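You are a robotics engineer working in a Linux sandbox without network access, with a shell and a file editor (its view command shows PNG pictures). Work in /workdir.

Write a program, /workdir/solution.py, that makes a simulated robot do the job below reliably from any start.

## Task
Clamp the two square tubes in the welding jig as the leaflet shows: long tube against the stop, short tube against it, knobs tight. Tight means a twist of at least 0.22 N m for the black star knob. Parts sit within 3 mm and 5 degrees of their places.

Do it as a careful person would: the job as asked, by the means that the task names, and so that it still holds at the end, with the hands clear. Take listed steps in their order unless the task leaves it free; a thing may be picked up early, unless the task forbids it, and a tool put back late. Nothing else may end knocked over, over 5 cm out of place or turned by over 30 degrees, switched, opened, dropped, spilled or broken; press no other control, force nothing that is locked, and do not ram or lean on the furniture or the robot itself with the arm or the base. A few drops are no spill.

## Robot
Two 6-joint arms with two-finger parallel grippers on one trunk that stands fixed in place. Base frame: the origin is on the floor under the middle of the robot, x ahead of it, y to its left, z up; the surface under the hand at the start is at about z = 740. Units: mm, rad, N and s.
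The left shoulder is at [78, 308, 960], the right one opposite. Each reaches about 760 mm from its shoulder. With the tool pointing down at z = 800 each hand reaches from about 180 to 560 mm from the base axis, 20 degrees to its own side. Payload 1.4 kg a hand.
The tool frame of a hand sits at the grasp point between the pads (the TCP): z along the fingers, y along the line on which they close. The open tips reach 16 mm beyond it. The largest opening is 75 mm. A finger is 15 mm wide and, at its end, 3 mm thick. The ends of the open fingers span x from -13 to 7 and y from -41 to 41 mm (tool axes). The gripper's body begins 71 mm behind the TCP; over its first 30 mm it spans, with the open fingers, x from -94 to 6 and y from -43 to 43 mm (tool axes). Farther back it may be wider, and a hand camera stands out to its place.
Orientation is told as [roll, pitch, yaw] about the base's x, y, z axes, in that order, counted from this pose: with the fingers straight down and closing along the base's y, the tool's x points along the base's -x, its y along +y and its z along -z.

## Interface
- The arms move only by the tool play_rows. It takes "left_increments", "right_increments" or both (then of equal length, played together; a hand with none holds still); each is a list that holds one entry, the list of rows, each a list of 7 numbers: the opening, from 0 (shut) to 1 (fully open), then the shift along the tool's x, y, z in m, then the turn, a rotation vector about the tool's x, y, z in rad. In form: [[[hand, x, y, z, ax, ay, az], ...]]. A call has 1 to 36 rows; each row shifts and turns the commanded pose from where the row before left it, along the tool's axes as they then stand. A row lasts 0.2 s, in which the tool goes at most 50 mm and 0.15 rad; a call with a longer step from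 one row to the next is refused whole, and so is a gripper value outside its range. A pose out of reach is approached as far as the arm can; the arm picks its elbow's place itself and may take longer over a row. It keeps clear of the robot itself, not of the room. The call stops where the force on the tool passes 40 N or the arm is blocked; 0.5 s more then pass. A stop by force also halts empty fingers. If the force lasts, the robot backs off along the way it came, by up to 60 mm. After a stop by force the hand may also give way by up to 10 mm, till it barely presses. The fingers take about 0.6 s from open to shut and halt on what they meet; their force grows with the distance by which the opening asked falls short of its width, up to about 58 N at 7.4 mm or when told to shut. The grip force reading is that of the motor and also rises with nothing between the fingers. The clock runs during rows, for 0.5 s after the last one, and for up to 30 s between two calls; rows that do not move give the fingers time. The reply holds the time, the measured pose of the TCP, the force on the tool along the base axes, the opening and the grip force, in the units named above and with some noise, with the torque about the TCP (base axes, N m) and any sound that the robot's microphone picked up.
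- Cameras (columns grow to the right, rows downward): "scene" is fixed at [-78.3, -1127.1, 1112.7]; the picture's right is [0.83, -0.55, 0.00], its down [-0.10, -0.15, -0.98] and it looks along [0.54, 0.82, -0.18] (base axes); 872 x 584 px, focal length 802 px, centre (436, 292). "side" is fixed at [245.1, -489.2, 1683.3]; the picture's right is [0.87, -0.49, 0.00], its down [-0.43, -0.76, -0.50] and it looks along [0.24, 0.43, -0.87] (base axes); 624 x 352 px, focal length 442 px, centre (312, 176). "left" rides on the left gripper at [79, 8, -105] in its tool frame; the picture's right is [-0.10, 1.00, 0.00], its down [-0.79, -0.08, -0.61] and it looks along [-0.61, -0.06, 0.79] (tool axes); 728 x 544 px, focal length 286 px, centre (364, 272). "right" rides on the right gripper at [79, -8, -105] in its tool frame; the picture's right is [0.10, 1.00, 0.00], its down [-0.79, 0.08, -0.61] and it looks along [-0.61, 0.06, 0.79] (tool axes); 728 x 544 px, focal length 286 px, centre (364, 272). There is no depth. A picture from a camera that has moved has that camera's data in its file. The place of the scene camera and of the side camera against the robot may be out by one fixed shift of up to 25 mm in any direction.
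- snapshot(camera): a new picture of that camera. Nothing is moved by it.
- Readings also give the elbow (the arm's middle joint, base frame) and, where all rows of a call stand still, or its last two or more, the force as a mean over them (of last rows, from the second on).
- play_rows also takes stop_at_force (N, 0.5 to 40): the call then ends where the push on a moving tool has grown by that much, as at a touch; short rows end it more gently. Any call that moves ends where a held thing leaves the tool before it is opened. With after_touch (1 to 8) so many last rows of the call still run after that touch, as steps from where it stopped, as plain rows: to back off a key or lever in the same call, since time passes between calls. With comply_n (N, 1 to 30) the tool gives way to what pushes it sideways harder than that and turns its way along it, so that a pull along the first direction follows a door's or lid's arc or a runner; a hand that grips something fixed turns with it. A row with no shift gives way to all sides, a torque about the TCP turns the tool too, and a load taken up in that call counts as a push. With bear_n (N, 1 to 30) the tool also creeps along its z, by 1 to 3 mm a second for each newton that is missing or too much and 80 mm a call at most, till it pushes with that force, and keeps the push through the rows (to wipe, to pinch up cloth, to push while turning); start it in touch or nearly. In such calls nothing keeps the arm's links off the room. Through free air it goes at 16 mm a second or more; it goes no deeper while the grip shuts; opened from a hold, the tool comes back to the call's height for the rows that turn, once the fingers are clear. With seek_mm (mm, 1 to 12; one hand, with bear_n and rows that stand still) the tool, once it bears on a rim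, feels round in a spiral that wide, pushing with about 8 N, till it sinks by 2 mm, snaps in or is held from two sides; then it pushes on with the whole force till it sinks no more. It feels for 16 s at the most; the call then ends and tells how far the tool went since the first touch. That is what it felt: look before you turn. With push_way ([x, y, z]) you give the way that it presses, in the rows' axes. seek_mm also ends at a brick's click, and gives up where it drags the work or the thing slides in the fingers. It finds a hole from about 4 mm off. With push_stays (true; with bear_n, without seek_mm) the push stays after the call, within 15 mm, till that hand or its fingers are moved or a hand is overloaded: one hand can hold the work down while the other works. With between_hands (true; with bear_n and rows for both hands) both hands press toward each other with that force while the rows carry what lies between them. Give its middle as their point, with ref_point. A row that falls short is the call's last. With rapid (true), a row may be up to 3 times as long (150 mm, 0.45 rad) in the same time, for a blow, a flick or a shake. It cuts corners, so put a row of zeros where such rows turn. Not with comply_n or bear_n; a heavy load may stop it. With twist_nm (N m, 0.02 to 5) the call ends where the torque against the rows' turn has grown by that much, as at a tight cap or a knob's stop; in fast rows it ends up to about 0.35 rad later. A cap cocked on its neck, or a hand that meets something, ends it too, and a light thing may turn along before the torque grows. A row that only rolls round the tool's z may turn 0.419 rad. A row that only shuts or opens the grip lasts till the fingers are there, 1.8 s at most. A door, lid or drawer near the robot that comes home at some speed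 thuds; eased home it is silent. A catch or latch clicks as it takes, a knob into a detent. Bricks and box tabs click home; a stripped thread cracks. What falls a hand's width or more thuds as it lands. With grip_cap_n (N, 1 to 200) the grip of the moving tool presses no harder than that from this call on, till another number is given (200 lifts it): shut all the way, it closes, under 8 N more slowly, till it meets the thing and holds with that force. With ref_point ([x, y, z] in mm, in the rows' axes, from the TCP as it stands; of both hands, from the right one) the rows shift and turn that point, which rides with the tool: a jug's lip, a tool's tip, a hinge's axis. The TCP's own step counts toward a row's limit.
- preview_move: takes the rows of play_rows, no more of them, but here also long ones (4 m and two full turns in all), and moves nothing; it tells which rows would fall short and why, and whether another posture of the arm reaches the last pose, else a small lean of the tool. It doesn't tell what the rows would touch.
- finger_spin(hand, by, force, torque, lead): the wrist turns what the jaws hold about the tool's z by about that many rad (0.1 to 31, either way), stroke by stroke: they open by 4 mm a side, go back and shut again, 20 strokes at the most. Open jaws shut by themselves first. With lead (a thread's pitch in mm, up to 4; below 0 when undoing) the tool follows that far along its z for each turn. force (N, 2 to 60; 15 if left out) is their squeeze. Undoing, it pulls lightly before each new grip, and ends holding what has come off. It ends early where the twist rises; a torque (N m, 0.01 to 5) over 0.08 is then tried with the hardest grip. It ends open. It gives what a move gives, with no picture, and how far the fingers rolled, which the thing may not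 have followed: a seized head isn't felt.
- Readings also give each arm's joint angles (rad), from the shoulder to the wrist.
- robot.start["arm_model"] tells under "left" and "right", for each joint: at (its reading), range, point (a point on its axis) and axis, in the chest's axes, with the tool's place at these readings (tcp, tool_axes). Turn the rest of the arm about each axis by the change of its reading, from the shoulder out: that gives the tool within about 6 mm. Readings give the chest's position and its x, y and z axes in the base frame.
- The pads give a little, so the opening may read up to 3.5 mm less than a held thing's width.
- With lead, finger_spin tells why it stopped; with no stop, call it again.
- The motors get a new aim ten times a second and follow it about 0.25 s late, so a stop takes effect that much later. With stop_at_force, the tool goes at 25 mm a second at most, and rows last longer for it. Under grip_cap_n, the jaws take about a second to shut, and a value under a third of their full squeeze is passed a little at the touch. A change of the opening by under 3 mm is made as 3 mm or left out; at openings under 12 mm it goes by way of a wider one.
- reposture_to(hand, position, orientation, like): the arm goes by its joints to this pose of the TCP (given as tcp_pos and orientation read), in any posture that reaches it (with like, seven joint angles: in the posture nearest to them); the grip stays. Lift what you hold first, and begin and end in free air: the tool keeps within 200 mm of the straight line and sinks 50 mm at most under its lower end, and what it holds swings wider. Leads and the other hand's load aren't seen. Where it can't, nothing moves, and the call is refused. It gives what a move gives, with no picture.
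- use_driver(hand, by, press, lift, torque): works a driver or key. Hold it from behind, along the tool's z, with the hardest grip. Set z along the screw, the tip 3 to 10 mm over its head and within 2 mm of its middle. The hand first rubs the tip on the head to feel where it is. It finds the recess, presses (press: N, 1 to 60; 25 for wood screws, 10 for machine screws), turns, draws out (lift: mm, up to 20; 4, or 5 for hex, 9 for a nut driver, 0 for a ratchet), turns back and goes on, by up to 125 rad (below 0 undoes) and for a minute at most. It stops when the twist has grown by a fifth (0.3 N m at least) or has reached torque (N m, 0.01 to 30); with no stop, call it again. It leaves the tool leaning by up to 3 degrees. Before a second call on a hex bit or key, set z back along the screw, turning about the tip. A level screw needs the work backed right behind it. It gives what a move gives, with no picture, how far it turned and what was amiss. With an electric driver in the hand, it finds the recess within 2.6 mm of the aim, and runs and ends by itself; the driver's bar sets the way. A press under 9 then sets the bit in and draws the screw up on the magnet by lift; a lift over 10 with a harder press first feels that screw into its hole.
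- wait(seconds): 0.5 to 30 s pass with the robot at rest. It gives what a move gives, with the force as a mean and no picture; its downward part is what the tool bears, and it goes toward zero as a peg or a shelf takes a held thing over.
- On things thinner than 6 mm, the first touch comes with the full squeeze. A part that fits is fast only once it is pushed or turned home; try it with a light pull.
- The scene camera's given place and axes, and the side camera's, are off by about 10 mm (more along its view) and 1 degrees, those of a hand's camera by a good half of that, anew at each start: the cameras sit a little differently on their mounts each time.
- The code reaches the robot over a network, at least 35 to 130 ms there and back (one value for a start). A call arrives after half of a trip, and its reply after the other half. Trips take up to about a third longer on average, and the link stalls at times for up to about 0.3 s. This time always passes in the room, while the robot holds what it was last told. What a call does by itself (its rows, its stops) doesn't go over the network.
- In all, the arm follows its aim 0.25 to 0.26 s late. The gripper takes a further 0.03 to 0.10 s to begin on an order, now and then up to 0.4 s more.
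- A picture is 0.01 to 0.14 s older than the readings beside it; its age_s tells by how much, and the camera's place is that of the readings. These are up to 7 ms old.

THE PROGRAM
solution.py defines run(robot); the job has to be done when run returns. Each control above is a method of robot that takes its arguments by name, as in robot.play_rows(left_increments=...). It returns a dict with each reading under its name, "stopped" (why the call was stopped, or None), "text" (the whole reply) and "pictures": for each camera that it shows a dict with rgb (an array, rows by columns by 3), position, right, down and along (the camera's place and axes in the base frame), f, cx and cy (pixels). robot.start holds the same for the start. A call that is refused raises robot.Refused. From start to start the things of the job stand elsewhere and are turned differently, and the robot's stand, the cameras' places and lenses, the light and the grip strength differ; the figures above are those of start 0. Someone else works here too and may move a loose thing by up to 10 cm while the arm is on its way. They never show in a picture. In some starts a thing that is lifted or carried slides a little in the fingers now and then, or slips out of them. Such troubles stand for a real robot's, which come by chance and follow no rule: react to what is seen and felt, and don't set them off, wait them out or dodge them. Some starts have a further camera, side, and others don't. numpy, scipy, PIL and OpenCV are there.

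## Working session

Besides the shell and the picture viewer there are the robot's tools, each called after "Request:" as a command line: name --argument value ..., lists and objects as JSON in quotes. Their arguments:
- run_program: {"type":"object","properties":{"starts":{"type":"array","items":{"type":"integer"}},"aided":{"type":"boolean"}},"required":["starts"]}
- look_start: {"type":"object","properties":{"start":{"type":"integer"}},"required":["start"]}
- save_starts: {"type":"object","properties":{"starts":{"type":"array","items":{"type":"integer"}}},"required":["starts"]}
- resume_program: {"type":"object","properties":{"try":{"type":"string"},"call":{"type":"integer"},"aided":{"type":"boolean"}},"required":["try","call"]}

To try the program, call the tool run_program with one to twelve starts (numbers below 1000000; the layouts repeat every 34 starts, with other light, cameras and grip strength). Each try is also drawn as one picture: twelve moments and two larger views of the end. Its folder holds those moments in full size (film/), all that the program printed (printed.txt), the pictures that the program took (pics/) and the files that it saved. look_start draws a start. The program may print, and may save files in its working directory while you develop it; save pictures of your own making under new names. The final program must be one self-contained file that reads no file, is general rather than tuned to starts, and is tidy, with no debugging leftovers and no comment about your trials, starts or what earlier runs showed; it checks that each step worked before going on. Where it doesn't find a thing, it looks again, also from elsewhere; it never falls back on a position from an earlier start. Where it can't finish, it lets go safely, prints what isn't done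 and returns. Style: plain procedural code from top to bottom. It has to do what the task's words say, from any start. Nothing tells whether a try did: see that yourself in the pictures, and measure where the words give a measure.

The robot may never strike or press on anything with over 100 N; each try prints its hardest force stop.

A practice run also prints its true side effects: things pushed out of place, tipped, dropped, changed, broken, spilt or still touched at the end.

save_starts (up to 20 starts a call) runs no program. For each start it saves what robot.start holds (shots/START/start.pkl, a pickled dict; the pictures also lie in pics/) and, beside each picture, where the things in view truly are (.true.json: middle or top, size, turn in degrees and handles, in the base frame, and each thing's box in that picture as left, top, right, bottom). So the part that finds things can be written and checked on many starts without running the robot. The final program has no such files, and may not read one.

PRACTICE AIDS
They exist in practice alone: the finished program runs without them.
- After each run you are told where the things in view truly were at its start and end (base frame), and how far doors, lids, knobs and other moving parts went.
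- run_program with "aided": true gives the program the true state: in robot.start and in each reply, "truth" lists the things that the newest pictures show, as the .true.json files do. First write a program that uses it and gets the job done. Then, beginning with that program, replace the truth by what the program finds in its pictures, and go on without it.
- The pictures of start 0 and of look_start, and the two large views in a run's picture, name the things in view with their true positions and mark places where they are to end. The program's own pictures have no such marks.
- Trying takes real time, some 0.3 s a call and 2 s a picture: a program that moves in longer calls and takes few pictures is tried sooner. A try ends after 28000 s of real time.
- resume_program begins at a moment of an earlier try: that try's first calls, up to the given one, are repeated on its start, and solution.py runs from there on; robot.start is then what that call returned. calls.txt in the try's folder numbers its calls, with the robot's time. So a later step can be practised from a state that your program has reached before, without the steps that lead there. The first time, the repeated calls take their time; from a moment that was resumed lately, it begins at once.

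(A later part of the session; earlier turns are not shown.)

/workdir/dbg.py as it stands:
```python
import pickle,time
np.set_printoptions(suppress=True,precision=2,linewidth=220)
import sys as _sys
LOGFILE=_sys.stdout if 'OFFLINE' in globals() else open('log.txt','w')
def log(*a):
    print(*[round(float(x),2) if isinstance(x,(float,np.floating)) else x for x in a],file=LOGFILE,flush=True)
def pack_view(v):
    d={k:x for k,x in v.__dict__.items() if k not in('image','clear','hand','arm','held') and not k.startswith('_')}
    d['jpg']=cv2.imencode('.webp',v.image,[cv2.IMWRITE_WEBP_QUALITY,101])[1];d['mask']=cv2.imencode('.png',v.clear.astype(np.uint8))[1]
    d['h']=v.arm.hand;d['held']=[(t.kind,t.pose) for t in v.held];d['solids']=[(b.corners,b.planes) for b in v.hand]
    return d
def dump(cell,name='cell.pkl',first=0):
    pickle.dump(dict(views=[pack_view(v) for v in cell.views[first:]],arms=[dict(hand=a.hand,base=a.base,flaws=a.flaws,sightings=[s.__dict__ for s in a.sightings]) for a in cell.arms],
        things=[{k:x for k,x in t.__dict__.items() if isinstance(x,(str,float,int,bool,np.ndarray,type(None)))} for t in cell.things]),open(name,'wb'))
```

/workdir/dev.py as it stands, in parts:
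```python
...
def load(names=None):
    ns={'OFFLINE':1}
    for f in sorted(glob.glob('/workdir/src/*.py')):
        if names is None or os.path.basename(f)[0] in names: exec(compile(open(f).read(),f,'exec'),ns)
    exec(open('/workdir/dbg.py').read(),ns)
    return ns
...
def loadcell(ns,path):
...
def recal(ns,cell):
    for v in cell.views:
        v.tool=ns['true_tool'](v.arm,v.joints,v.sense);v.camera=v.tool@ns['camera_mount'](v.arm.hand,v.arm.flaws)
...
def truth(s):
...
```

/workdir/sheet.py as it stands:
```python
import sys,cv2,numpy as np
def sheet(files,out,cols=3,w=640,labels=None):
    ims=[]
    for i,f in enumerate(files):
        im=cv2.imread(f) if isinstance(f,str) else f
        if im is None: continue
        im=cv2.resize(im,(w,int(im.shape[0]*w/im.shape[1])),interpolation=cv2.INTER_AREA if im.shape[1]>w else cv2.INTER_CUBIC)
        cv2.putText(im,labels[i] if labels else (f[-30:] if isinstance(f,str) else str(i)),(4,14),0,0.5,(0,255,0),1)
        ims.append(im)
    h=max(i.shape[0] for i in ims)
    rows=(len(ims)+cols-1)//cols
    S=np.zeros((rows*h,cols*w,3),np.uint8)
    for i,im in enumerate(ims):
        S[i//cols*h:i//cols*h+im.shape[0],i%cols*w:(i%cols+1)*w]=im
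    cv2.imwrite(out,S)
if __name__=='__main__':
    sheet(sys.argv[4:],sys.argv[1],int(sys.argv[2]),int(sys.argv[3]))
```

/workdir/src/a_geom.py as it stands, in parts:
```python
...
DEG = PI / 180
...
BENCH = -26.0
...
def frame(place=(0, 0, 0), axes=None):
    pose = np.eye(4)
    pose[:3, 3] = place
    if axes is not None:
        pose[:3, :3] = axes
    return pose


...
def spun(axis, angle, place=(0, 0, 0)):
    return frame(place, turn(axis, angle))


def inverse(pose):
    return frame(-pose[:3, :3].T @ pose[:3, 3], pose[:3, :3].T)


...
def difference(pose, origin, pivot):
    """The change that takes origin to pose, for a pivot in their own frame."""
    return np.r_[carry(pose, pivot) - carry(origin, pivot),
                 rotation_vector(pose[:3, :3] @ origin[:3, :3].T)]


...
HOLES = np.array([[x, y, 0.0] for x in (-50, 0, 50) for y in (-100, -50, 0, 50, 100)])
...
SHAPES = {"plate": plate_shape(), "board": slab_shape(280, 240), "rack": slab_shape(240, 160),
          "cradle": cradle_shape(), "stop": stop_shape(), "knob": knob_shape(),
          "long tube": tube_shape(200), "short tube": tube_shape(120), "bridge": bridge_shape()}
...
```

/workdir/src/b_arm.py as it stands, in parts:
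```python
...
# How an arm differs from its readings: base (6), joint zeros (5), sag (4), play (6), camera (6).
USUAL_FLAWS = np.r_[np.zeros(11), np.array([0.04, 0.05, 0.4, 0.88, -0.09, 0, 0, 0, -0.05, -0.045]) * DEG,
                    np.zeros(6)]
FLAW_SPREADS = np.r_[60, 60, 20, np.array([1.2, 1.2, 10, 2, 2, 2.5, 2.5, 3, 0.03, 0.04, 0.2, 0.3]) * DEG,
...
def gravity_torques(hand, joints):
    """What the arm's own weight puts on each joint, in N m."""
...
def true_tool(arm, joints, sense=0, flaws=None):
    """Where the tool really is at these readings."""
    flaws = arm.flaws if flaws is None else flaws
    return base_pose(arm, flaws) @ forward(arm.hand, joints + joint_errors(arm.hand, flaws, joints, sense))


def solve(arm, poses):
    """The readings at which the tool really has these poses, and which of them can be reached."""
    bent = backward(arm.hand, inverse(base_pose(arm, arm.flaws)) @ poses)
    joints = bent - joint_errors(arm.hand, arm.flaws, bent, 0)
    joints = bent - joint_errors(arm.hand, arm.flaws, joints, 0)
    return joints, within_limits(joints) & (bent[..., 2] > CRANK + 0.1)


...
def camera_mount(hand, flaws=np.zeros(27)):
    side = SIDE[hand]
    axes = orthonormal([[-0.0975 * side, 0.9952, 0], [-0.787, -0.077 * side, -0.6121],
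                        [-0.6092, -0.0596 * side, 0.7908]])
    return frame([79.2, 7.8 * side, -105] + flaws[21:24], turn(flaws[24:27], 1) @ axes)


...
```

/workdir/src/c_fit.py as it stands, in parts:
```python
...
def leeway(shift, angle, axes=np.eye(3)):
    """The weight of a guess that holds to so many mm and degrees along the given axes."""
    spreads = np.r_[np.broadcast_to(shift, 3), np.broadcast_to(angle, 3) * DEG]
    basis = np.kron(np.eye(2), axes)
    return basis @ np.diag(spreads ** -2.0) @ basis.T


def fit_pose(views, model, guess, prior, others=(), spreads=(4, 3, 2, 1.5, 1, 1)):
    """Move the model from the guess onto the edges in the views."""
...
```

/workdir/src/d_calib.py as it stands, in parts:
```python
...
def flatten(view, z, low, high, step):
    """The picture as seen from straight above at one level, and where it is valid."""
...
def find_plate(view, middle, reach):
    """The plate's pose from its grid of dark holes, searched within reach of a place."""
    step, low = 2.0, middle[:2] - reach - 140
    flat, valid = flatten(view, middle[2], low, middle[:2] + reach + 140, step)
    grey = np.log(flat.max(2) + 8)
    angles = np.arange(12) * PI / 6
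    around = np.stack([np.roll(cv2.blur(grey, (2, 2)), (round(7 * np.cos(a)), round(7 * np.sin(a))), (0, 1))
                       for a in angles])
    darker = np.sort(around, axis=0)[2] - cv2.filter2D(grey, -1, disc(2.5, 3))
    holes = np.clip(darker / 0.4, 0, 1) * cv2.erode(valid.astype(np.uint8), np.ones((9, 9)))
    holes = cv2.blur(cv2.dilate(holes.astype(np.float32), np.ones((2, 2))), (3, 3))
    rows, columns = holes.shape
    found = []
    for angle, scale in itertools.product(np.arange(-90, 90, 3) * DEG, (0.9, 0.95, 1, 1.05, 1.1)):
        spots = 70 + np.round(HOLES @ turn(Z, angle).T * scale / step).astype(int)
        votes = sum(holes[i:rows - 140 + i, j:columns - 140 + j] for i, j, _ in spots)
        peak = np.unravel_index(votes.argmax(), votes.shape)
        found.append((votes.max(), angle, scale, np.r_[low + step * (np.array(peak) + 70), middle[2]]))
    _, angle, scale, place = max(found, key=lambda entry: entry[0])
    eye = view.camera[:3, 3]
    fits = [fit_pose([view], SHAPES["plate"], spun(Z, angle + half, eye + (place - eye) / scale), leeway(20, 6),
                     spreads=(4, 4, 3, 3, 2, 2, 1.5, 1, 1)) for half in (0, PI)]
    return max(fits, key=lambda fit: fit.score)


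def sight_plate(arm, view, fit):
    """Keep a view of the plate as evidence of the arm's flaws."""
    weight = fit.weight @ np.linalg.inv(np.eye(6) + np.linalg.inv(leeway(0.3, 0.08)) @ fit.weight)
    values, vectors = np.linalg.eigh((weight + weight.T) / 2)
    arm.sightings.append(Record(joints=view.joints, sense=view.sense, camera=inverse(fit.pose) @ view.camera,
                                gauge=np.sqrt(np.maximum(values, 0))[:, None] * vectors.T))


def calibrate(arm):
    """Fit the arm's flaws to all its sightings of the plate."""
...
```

View /workdir/v/a.png

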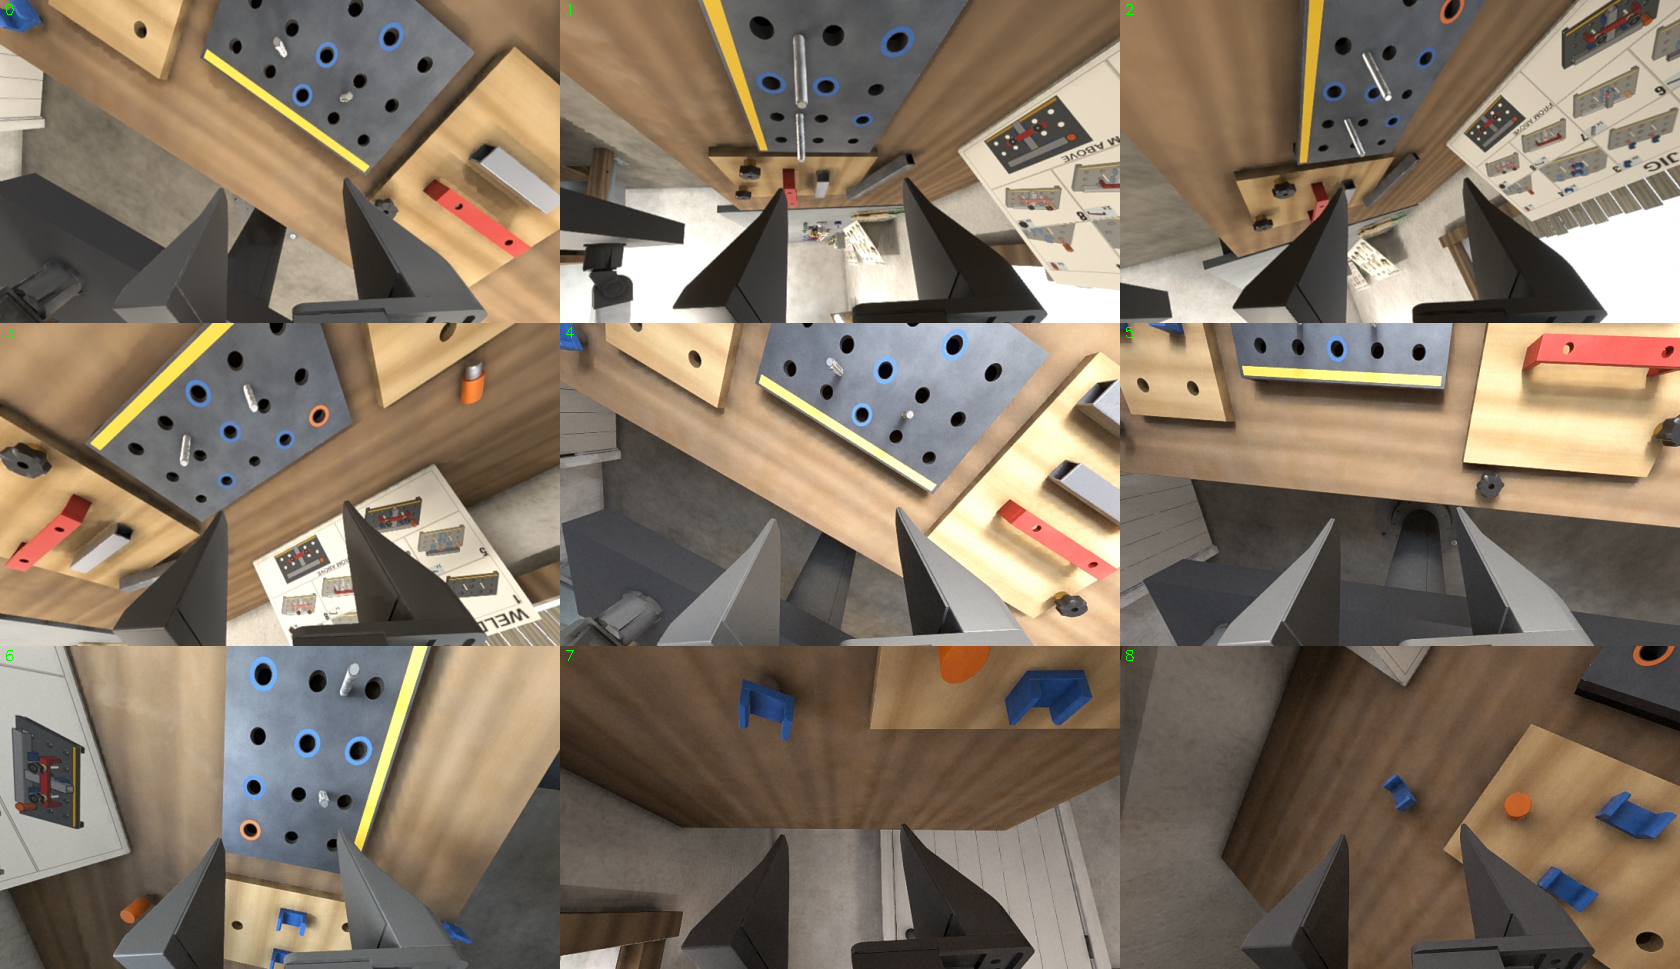

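```bash
cd /workdir; python3 - <<'E'
s=open('src/d_calib.py').read()
a=s.index("    _, angle, scale, place = max(found");b=s.index("def sight_plate")
s=s[:a]+'''    eye, plate = view.camera[:3, 3], SHAPES["plate"]
    guesses = [frame(middle)] + [spun(Z, angle, eye + (place - eye) / scale)
                                 for _, angle, scale, place in sorted(found, key=lambda entry: -entry[0])[:4]]
    best = best_of(fit_pose([view], plate, guess, leeway(20, 6), spreads=(4, 4, 3, 3, 2, 2, 1)) for guess in guesses)
    best = best_of(fit_pose([view], plate, best.pose @ spun(Z, half, hole), leeway(5, 2), spreads=(2, 1))
                   for half in (0, PI) for hole in HOLES)
    return fit_pose([view], plate, best.pose, leeway(5, 2))


'''+s[b:]
open('src/d_calib.py','w').write(s)
s=open('src/c_fit.py').read()
s=s.rstrip()+'''


def best_of(fits):
    """The fit that the pictures bear out best; one with few edges in sight counts for less."""
    return max(fits, key=lambda fit: fit.score * fit.count / (fit.count + 20))


'''
open('src/c_fit.py','w').write(s)
s=open('src/b_arm.py').read()
s=s.replace('''USUAL_FLAWS = np.r_[np.zeros(11), np.array([0.04, 0.05, 0.4, 0.88, -0.09, 0, 0, 0, -0.05, -0.045]) * DEG,
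                    np.zeros(6)]''','''USUAL_FLAWS = np.r_[np.zeros(11), np.array([0.04, 0.04, 0.36, 0.8, -0.09, -0.02, 0, -0.02, -0.045, -0.05]) * DEG,
                    np.zeros(6)]''')
open('src/b_arm.py','w').write(s)
E
cat > t8.py <<'E'
from dev import *
from sheet import sheet
ns=load();globals().update(ns)
for s in (38,39,40,50,58,62,66,19):
    c=loadcell(ns,f'runs/009_start{s}/cell.pkl')
    for arm in c.arms:
        vs=[v for v in c.views if v.arm is arm];arm.sightings=[];arm.flaws=USUAL_FLAWS.copy();sc=[];t=time.time()
        for v in vs[:-12]:
            v.tool=true_tool(arm,v.joints,v.sense);v.camera=v.tool@camera_mount(arm.hand,arm.flaws)
            f=find_plate(v,np.zeros(3),30);sc.append(f.score)
            if f.score>.6:sight_plate(arm,v,f);calibrate(arm)
        recal(ns,c)
        R=np.array([difference(true_tool(arm,g.joints,g.sense)@camera_mount(arm.hand,arm.flaws)@inverse(g.camera),np.eye(4),np.zeros(3))*[1,1,1,57,57,57] for g in arm.sightings])
        print(s,arm.hand[0],'t%.1f'%(time.time()-t),'minsc',np.sort(sc)[:2],'misfit %.2f'%arm.misfit,np.sqrt((R**2).mean(0)),arm.flaws[3:5]/DEG)
        k='rack' if arm.hand=='left' else 'board';t=[t for t in truth(s) if t[0]==k][0]
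        g=spun(Z,(t[2]+90)*DEG,[t[1][0],t[1][1],BENCH])
        F=[fit_pose([v],SHAPES[k],g,leeway(3,[.5,.5,1])) for v in vs[-12:]]
        D=np.array([difference(f.pose,g,np.zeros(3))*[1,1,1,57,57,57] for f in F if f.count>60 and f.score>.5])
        f=fit_pose(vs[-12:],SHAPES[k],g,leeway(3,[2,2,1]))
        print('     ',k,len(D),D.mean(0),D.std(0),'all %.2f'%f.score,difference(f.pose,g,np.zeros(3))*[1,1,1,57,57,57])
    pickle.dump([a.flaws for a in c.arms],open(f'runs/009_start{s}/flaws.pkl','wb'))
E
python3 t8.py
```

```text
38 l t4.6 minsc [0.91 0.92] misfit 1.08 [0.46 0.68 0.36 0.15 0.16 0.1 ] [ 0.05 -0.36]
      rack 11 [-1.14  0.05 -0.78 -0.08  0.01 -0.02] [0.85 1.16 0.41 0.11 0.07 0.11] all 0.68 [-0.62  0.28 -0.6  -0.21  0.05 -0.06]
38 r t4.3 minsc [0.79 0.8 ] misfit 0.90 [0.43 0.41 0.5  0.14 0.21 0.07] [ 0.26 -0.93]
      board 9 [-1.76  1.34 -0.32  0.12  0.15  0.06] [1.12 1.   0.46 0.23 0.1  0.09] all 0.51 [-1.32  1.01 -0.21  0.23  0.07 -0.  ]
39 l t4.6 minsc [0.84 0.84] misfit 0.79 [0.26 0.5  0.32 0.12 0.21 0.07] [-0.17 -0.46]
      rack 4 [-0.19  0.2  -0.17  0.01 -0.06 -0.05] [0.32 0.92 0.58 0.07 0.06 0.07] all 0.67 [-0.16  0.68 -0.76 -0.28  0.07 -0.05]
39 r t3.8 minsc [0.93 0.93] misfit 0.85 [0.48 0.51 0.34 0.09 0.1  0.06] [-0.31 -0.83]
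      board 10 [-0.31 -1.21 -0.58 -0.01  0.03 -0.36] [1.16 1.07 0.51 0.1  0.11 0.13] all 0.64 [ 0.15 -1.31 -0.44  0.05  0.05 -0.46]
40 l t4.7 minsc [0.83 0.84] misfit 0.86 [0.3  0.65 0.26 0.11 0.19 0.09] [-0.1 -1.2]
      rack 9 [-1.11  0.01 -0.35 -0.02  0.06  0.  ] [0.45 1.   0.27 0.11 0.07 0.13] all 0.72 [-1.27  0.03 -0.74 -0.06 -0.04  0.08]
40 r t3.9 minsc [0.88 0.89] misfit 0.84 [0.25 0.61 0.39 0.1  0.11 0.07] [-0.18 -0.89]
      board 7 [-1.35 -1.87 -0.93 -0.07  0.04  0.48] [1.22 0.49 0.72 0.08 0.08 0.08] all 0.65 [-0.5  -1.86 -1.22 -0.23 -0.03  0.44]
50 l t4.6 minsc [0.9 0.9] misfit 0.94 [0.49 0.5  0.36 0.09 0.15 0.08] [-0.45 -0.75]
      rack 8 [-0.73 -0.54 -0.59 -0.03  0.01  0.02] [1.   0.99 0.54 0.05 0.11 0.11] all 0.61 [-0.13 -0.39 -1.17 -0.13  0.36  0.09]
50 r t4.7 minsc [0.81 0.82] misfit 1.75 [1.19 1.54 1.85 0.34 0.3  0.06] [ 0.39 -1.16]
      board 10 [ 0.92 -1.49 -0.54  0.02 -0.01  0.42] [1.42 0.94 1.29 0.12 0.05 0.07] all 0.59 [ 1.09 -1.55 -0.28  0.12 -0.09  0.56]
58 l t4.1 minsc [0.75 0.78] misfit 0.90 [0.38 0.56 0.36 0.16 0.22 0.11] [-0.09 -0.74]
      rack 7 [-0.07  0.06  0.04 -0.04  0.01  0.04] [0.37 0.58 0.42 0.12 0.08 0.08] all 0.73 [ 0.04 -0.45 -0.09 -0.23 -0.03 -0.04]
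58 r t3.7 minsc [0.9  0.91] misfit 0.59 [0.29 0.25 0.28 0.07 0.08 0.04] [ 0.04 -0.76]
      board 6 [-1.09 -1.06  0.3  -0.02  0.   -0.38] [1.33 1.21 3.34 0.13 0.22 0.11] all 0.65 [ 0.09 -1.22 -0.05  0.24  0.26 -0.41]
62 l t4.9 minsc [0.89 0.9 ] misfit 1.01 [0.53 0.77 0.19 0.05 0.11 0.08] [ 0.09 -0.86]
      rack 7 [-0.26 -0.28  0.07 -0.03 -0.02 -0.02] [0.77 0.96 0.36 0.1  0.11 0.12] all 0.63 [-0.25 -0.43 -0.71 -0.53 -0.    0.06]
62 r t4.2 minsc [0.9  0.94] misfit 1.02 [0.61 0.63 0.23 0.08 0.11 0.08] [ 0.01 -1.09]
      board 11 [ 0.18 -0.66 -0.49 -0.01 -0.08 -0.44] [0.74 0.82 0.35 0.05 0.08 0.08] all 0.72 [ 0.62 -0.96  0.26 -0.08 -0.12 -0.27]
66 l t4.1 minsc [0.86 0.88] misfit 0.87 [0.39 0.47 0.3  0.15 0.2  0.06] [-0.17 -1.54]
      rack 11 [-0.49 -0.47 -0.5  -0.09  0.06  0.04] [0.76 0.56 0.4  0.11 0.08 0.07] all 0.71 [ 0.06 -0.84 -0.48 -0.3   0.21 -0.03]
66 r t4.3 minsc [0.92 0.93] misfit 1.43 [1.04 0.78 0.44 0.12 0.11 0.11] [-0.05 -0.97]
      board 11 [ 0.68 -0.46  0.03  0.06  0.03 -0.06] [0.99 0.64 0.82 0.07 0.08 0.1 ] all 0.73 [ 1.64 -0.26  0.16  0.34  0.02 -0.1 ]
19 l t4.8 minsc [0.93 0.93] misfit 0.87 [0.41 0.55 0.51 0.12 0.11 0.05] [ 0.05 -0.88]
      rack 11 [ 0.43  1.28 -0.46 -0.02 -0.03 -0.04] [1.35 0.73 0.69 0.1  0.07 0.14] all 0.68 [ 0.96  1.64 -0.55  0.18 -0.58  0.08]
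19 r t4.2 minsc [0.94 0.94] misfit 0.69 [0.29 0.36 0.31 0.1  0.09 0.06] [-0.37 -0.61]
      board 11 [ 0.91 -0.73  1.06 -0.03 -0.1   0.04] [1.36 1.58 2.49 0.11 0.28 0.08] all 0.59 [ 1.35 -0.75  1.08 -0.25 -0.45 -0.1 ]
```

```bash
cd /workdir; cat > t9.py <<'E'
from dev import *
ns=load();globals().update(ns)
ALL=[]
for s in (38,39,40,50,58,62,66,19):
    c=loadcell(ns,f'runs/009_start{s}/cell.pkl');fl=pickle.load(open(f'runs/009_start{s}/flaws.pkl','rb'))
    for arm,f in zip(c.arms,fl):arm.flaws=f;arm.sightings=[]
    recal(ns,c)
    for v in c.views:
        f=fit_pose([v],SHAPES['plate'],np.eye(4),leeway(8,3))
        if f.score>.7 and f.count>250:sight_plate(v.arm,v,f)
    for arm in c.arms:
        calibrate(arm);ALL.append((s,arm.hand,arm.base,arm.flaws,[g.__dict__ for g in arm.sightings]))
        if (s,arm.hand) in((50,'right'),(66,'right')):
            for g in arm.sightings:
                T=true_tool(arm,g.joints,g.sense);Tm=g.camera@inverse(camera_mount(arm.hand,arm.flaws))
                print((solve(arm,Tm)[0]-solve(arm,T)[0])*1e3,g.sense.astype(int),gravity_torques(arm.hand,g.joints)[3:],g.joints)
            print()
pickle.dump(ALL,open('allsight.pkl','wb'))
E
python3 t9.py
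```

```text
[ -4.28   7.38 -13.19   9.86   6.03   4.04] [ 1  1 -1 -1 -1  1] [0.59 0.11 0.  ] [ 1.14  0.75  1.02  1.02 -0.19  1.9 ]
[ 0.96  1.53 -3.49  1.06  0.69 -1.34] [-1 -1  1 -1  1 -1] [ 0.35 -0.29 -0.  ] [0.75 0.93 0.75 1.25 0.49 1.08]
[-1.8  -2.23  8.42 -9.05  1.81  2.24] [ 1 -1  1 -1 -1  1] [0.74 0.16 0.  ] [ 1.18  0.52  1.58  0.59 -0.28  1.66]
[-3.03 -0.51  3.91 -4.71  2.21 -0.41] [-1 -1  1  1  1  1] [ 0.62 -0.24  0.  ] [0.74 0.38 1.75 0.62 0.41 1.89]
[ 1.58  0.3   2.7  -4.92 -1.24  0.09] [ 1 -1  1 -1 -1 -1] [1.09 0.19 0.  ] [ 1.09  0.34  1.79  0.3  -0.41  0.3 ]
[ 0.71 -2.45  3.68 -4.27 -2.27  1.33] [-1  1 -1 -1  1 -1] [ 1.11 -0.08 -0.  ] [ 0.72  0.52  1.66  0.26  0.17 -0.39]
[-0.42 -2.29  4.4  -3.6   0.77  1.94] [ 1  1 -1  1 -1  1] [0.49 0.12 0.  ] [ 1.04  0.95  0.64  1.26 -0.2   0.11]
[ -2.48 -49.41 100.59 -56.23   1.5    0.72] [-1  1 -1  1  1 -1] [ 0.29 -0.34  0.  ] [ 0.51  1.08  0.57  1.31  0.57 -0.47]
[  1.3   11.89 -25.    17.08  -1.62  -2.22] [ 1 -1  1  1 -1 -1] [ 0.09  0.37 -0.  ] [ 1.1   1.06  0.64  1.38 -0.62 -1.5 ]
[ 0.35  2.16 -1.09 -0.6  -1.13  1.37] [-1 -1  1 -1  1 -1] [0.88 0.12 0.  ] [ 0.95  0.41  1.53  0.66 -0.23 -1.74]
[-3.73 -1.51  4.6  -2.02  5.79  2.03] [-1  1 -1  1  1 -1] [ 0.11 -0.29 -0.  ] [ 0.59  0.8   0.94  1.33  0.48 -1.94]
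[ -0.92  -3.    13.28 -15.82   3.58   0.56] [-1 -1  1 -1  1  1] [ 0.94 -0.27  0.  ] [ 0.49  0.48  1.9   0.14  0.56 -1.79]
[-0.44 -0.37  3.74 -6.09  0.94 -1.68] [ 1  1 -1  1 -1 -1] [-0.14  0.21 -0.  ] [ 1.    0.38  1.72  1.12 -0.34 -1.95]
[-0.34 -2.35  0.65  2.52 -1.87 -1.99] [ 1  1 -1  1 -1 -1] [ 0.23 -0.3   0.  ] [ 0.18  0.79  1.13  1.08  0.5  -0.38]

[ 1.61  4.18 -8.96  6.53  2.17  1.13] [ 1  1 -1 -1 -1  1] [ 0.57  0.12 -0.  ] [ 1.26  0.85  0.83  1.11 -0.21  1.86]
[ 0.09 -2.03  4.95 -6.25 -1.4   0.99] [-1  1 -1  1 -1  1] [ 0.01  0.27 -0.  ] [ 1.24  1.03  0.62  1.49 -0.43  1.91]
[ 0.47  0.17  4.12 -3.88 -0.22  0.55] [ 1 -1  1 -1  1 -1] [0.71 0.17 0.  ] [ 1.25  0.67  1.34  0.7  -0.3   1.58]
[-0.65 -1.66  0.52 -1.48 -1.98 -0.19] [-1 -1  1 -1  1 -1] [ 1.03 -0.16 -0.  ] [0.89 0.33 1.8  0.35 0.32 1.01]
[-0.16 -0.58  1.21 -0.18 -0.15 -0.07] [ 1  1 -1  1 -1 -1] [ 0.85 -0.08  0.  ] [0.9  0.89 0.96 0.77 0.15 0.33]
[ 3.78 -5.24 11.64 -8.95 -0.56  0.06] [ 1 -1  1  1 -1 -1] [ 0.7   0.23 -0.  ] [ 1.26  0.75  1.01  0.94 -0.41  0.13]
[ 0.06 -1.35  4.11 -4.26  0.73  1.19] [-1 -1  1 -1  1 -1] [ 1.11  0.02 -0.  ] [ 1.02  0.43  1.64  0.36 -0.04 -0.81]
[-2.46 -4.13 10.67 -8.78  1.19  1.9 ] [ 1  1 -1  1 -1 -1] [ 0.65  0.35 -0.  ] [ 1.26  0.74  1.19  0.79 -0.65 -1.73]
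[-4.95 -0.18  0.57  0.22 -0.19  0.81] [-1  1 -1  1  1  1] [ 0.64  0.01 -0.  ] [ 0.88  0.94  0.64  1.18 -0.01 -1.64]
[-0.44  0.51  0.96  1.69  1.21 -2.06] [-1  1  1  1  1 -1] [ 0.13 -0.38  0.  ] [ 0.47  1.02  0.8   1.23  0.64 -1.89]
[-2.2  -0.27  0.1  -0.01  4.02 -1.37] [ 1 -1  1 -1 -1 -1] [ 0.85  0.   -0.  ] [ 0.84  0.63  1.49  0.51 -0.01 -1.97]
[-1.98  1.34  0.   -1.89  2.21  0.97] [-1 -1  1 -1  1  1] [ 1.04 -0.22 -0.  ] [ 0.62  0.49  1.91  0.06  0.47 -1.92]
[  1.12 -11.97  22.58 -13.18   1.65  -1.09] [-1  1 -1  1  1  1] [ 0.38 -0.33  0.  ] [ 0.6   1.05  0.65  1.2   0.56 -0.59]
[-1.63  2.45 -5.92  4.61 -1.37  0.19] [ 1 -1  1 -1 -1  1] [ 0.4  -0.27 -0.  ] [0.82 0.92 0.82 1.16 0.45 1.7 ]
[  3.35  -2.51  11.53 -12.34  -4.65  -3.37] [ 1 -1  1  1 -1 -1] [-0.42  0.09  0.  ] [ 1.33  0.71  1.21  1.47 -0.15  1.08]
[ 1.12 -3.46  3.02  1.39 -2.72  1.06] [-1 -1  1 -1  1 -1] [ 0.26 -0.25  0.  ] [0.62 0.18 1.92 0.88 0.41 0.48]
[ 3.5  -2.62  1.3  -0.63 -2.25 -3.31] [-1 -1  1 -1  1 -1] [ 0.46 -0.3   0.  ] [0.25 0.58 1.52 0.76 0.52 1.16]
[ 1.08 -3.16  3.86 -2.62 -1.12 -1.7 ] [ 1 -1 -1  1 -1  1] [ 0.1  -0.13 -0.  ] [0.63 0.55 1.41 1.13 0.21 1.57]
[-1.1  -2.49  5.45 -5.9  -2.4   2.39] [ 1  1  1 -1 -1  1] [-0.06  0.33 -0.  ] [ 1.19  0.69  1.46  1.04 -0.54  1.68]
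```

```bash
cd /workdir; cat > t10.py <<'E'
from dev import *
from sheet import sheet
import warnings;warnings.simplefilter('ignore')
ns=load();globals().update(ns)
ims=[]
for s in (38,39,40,50,58,62,66,19):
    c=loadcell(ns,f'runs/009_start{s}/cell.pkl');fl=pickle.load(open(f'runs/009_start{s}/flaws.pkl','rb'))
    for arm,f in zip(c.arms,fl):arm.flaws=f
    recal(ns,c)
    lo,hi=np.array([-300,-560.]),np.array([320,560.]);L=[]
    gx,gy=np.meshgrid(np.arange(lo[0],hi[0],2),np.arange(lo[1],hi[1],2),indexing='ij')
    for v in c.views:
        f,ok=flatten(v,5,lo,hi,2);e=v.camera[:3,3];d=np.sqrt((gx-e[0])**2+(gy-e[1])**2+(e[2]-5)**2)
        ok&=((e[2]-5)/d>.5)&(d<480);f[~ok]=np.nan;L.append(f)
    L=np.array(L);m=np.nan_to_num(np.nanmedian(L,0));n=(~np.isnan(L[...,0])).sum(0)
    im=np.clip(255*(m[::-1,::-1,::-1]/255)**.8,0,255).astype(np.uint8).copy();im[(n<3)[::-1,::-1]]//=2
    ims.append(im)
sheet(ims,'v/a.png',2,840)
E
python3 t10.py
```

```text
(no output)
```

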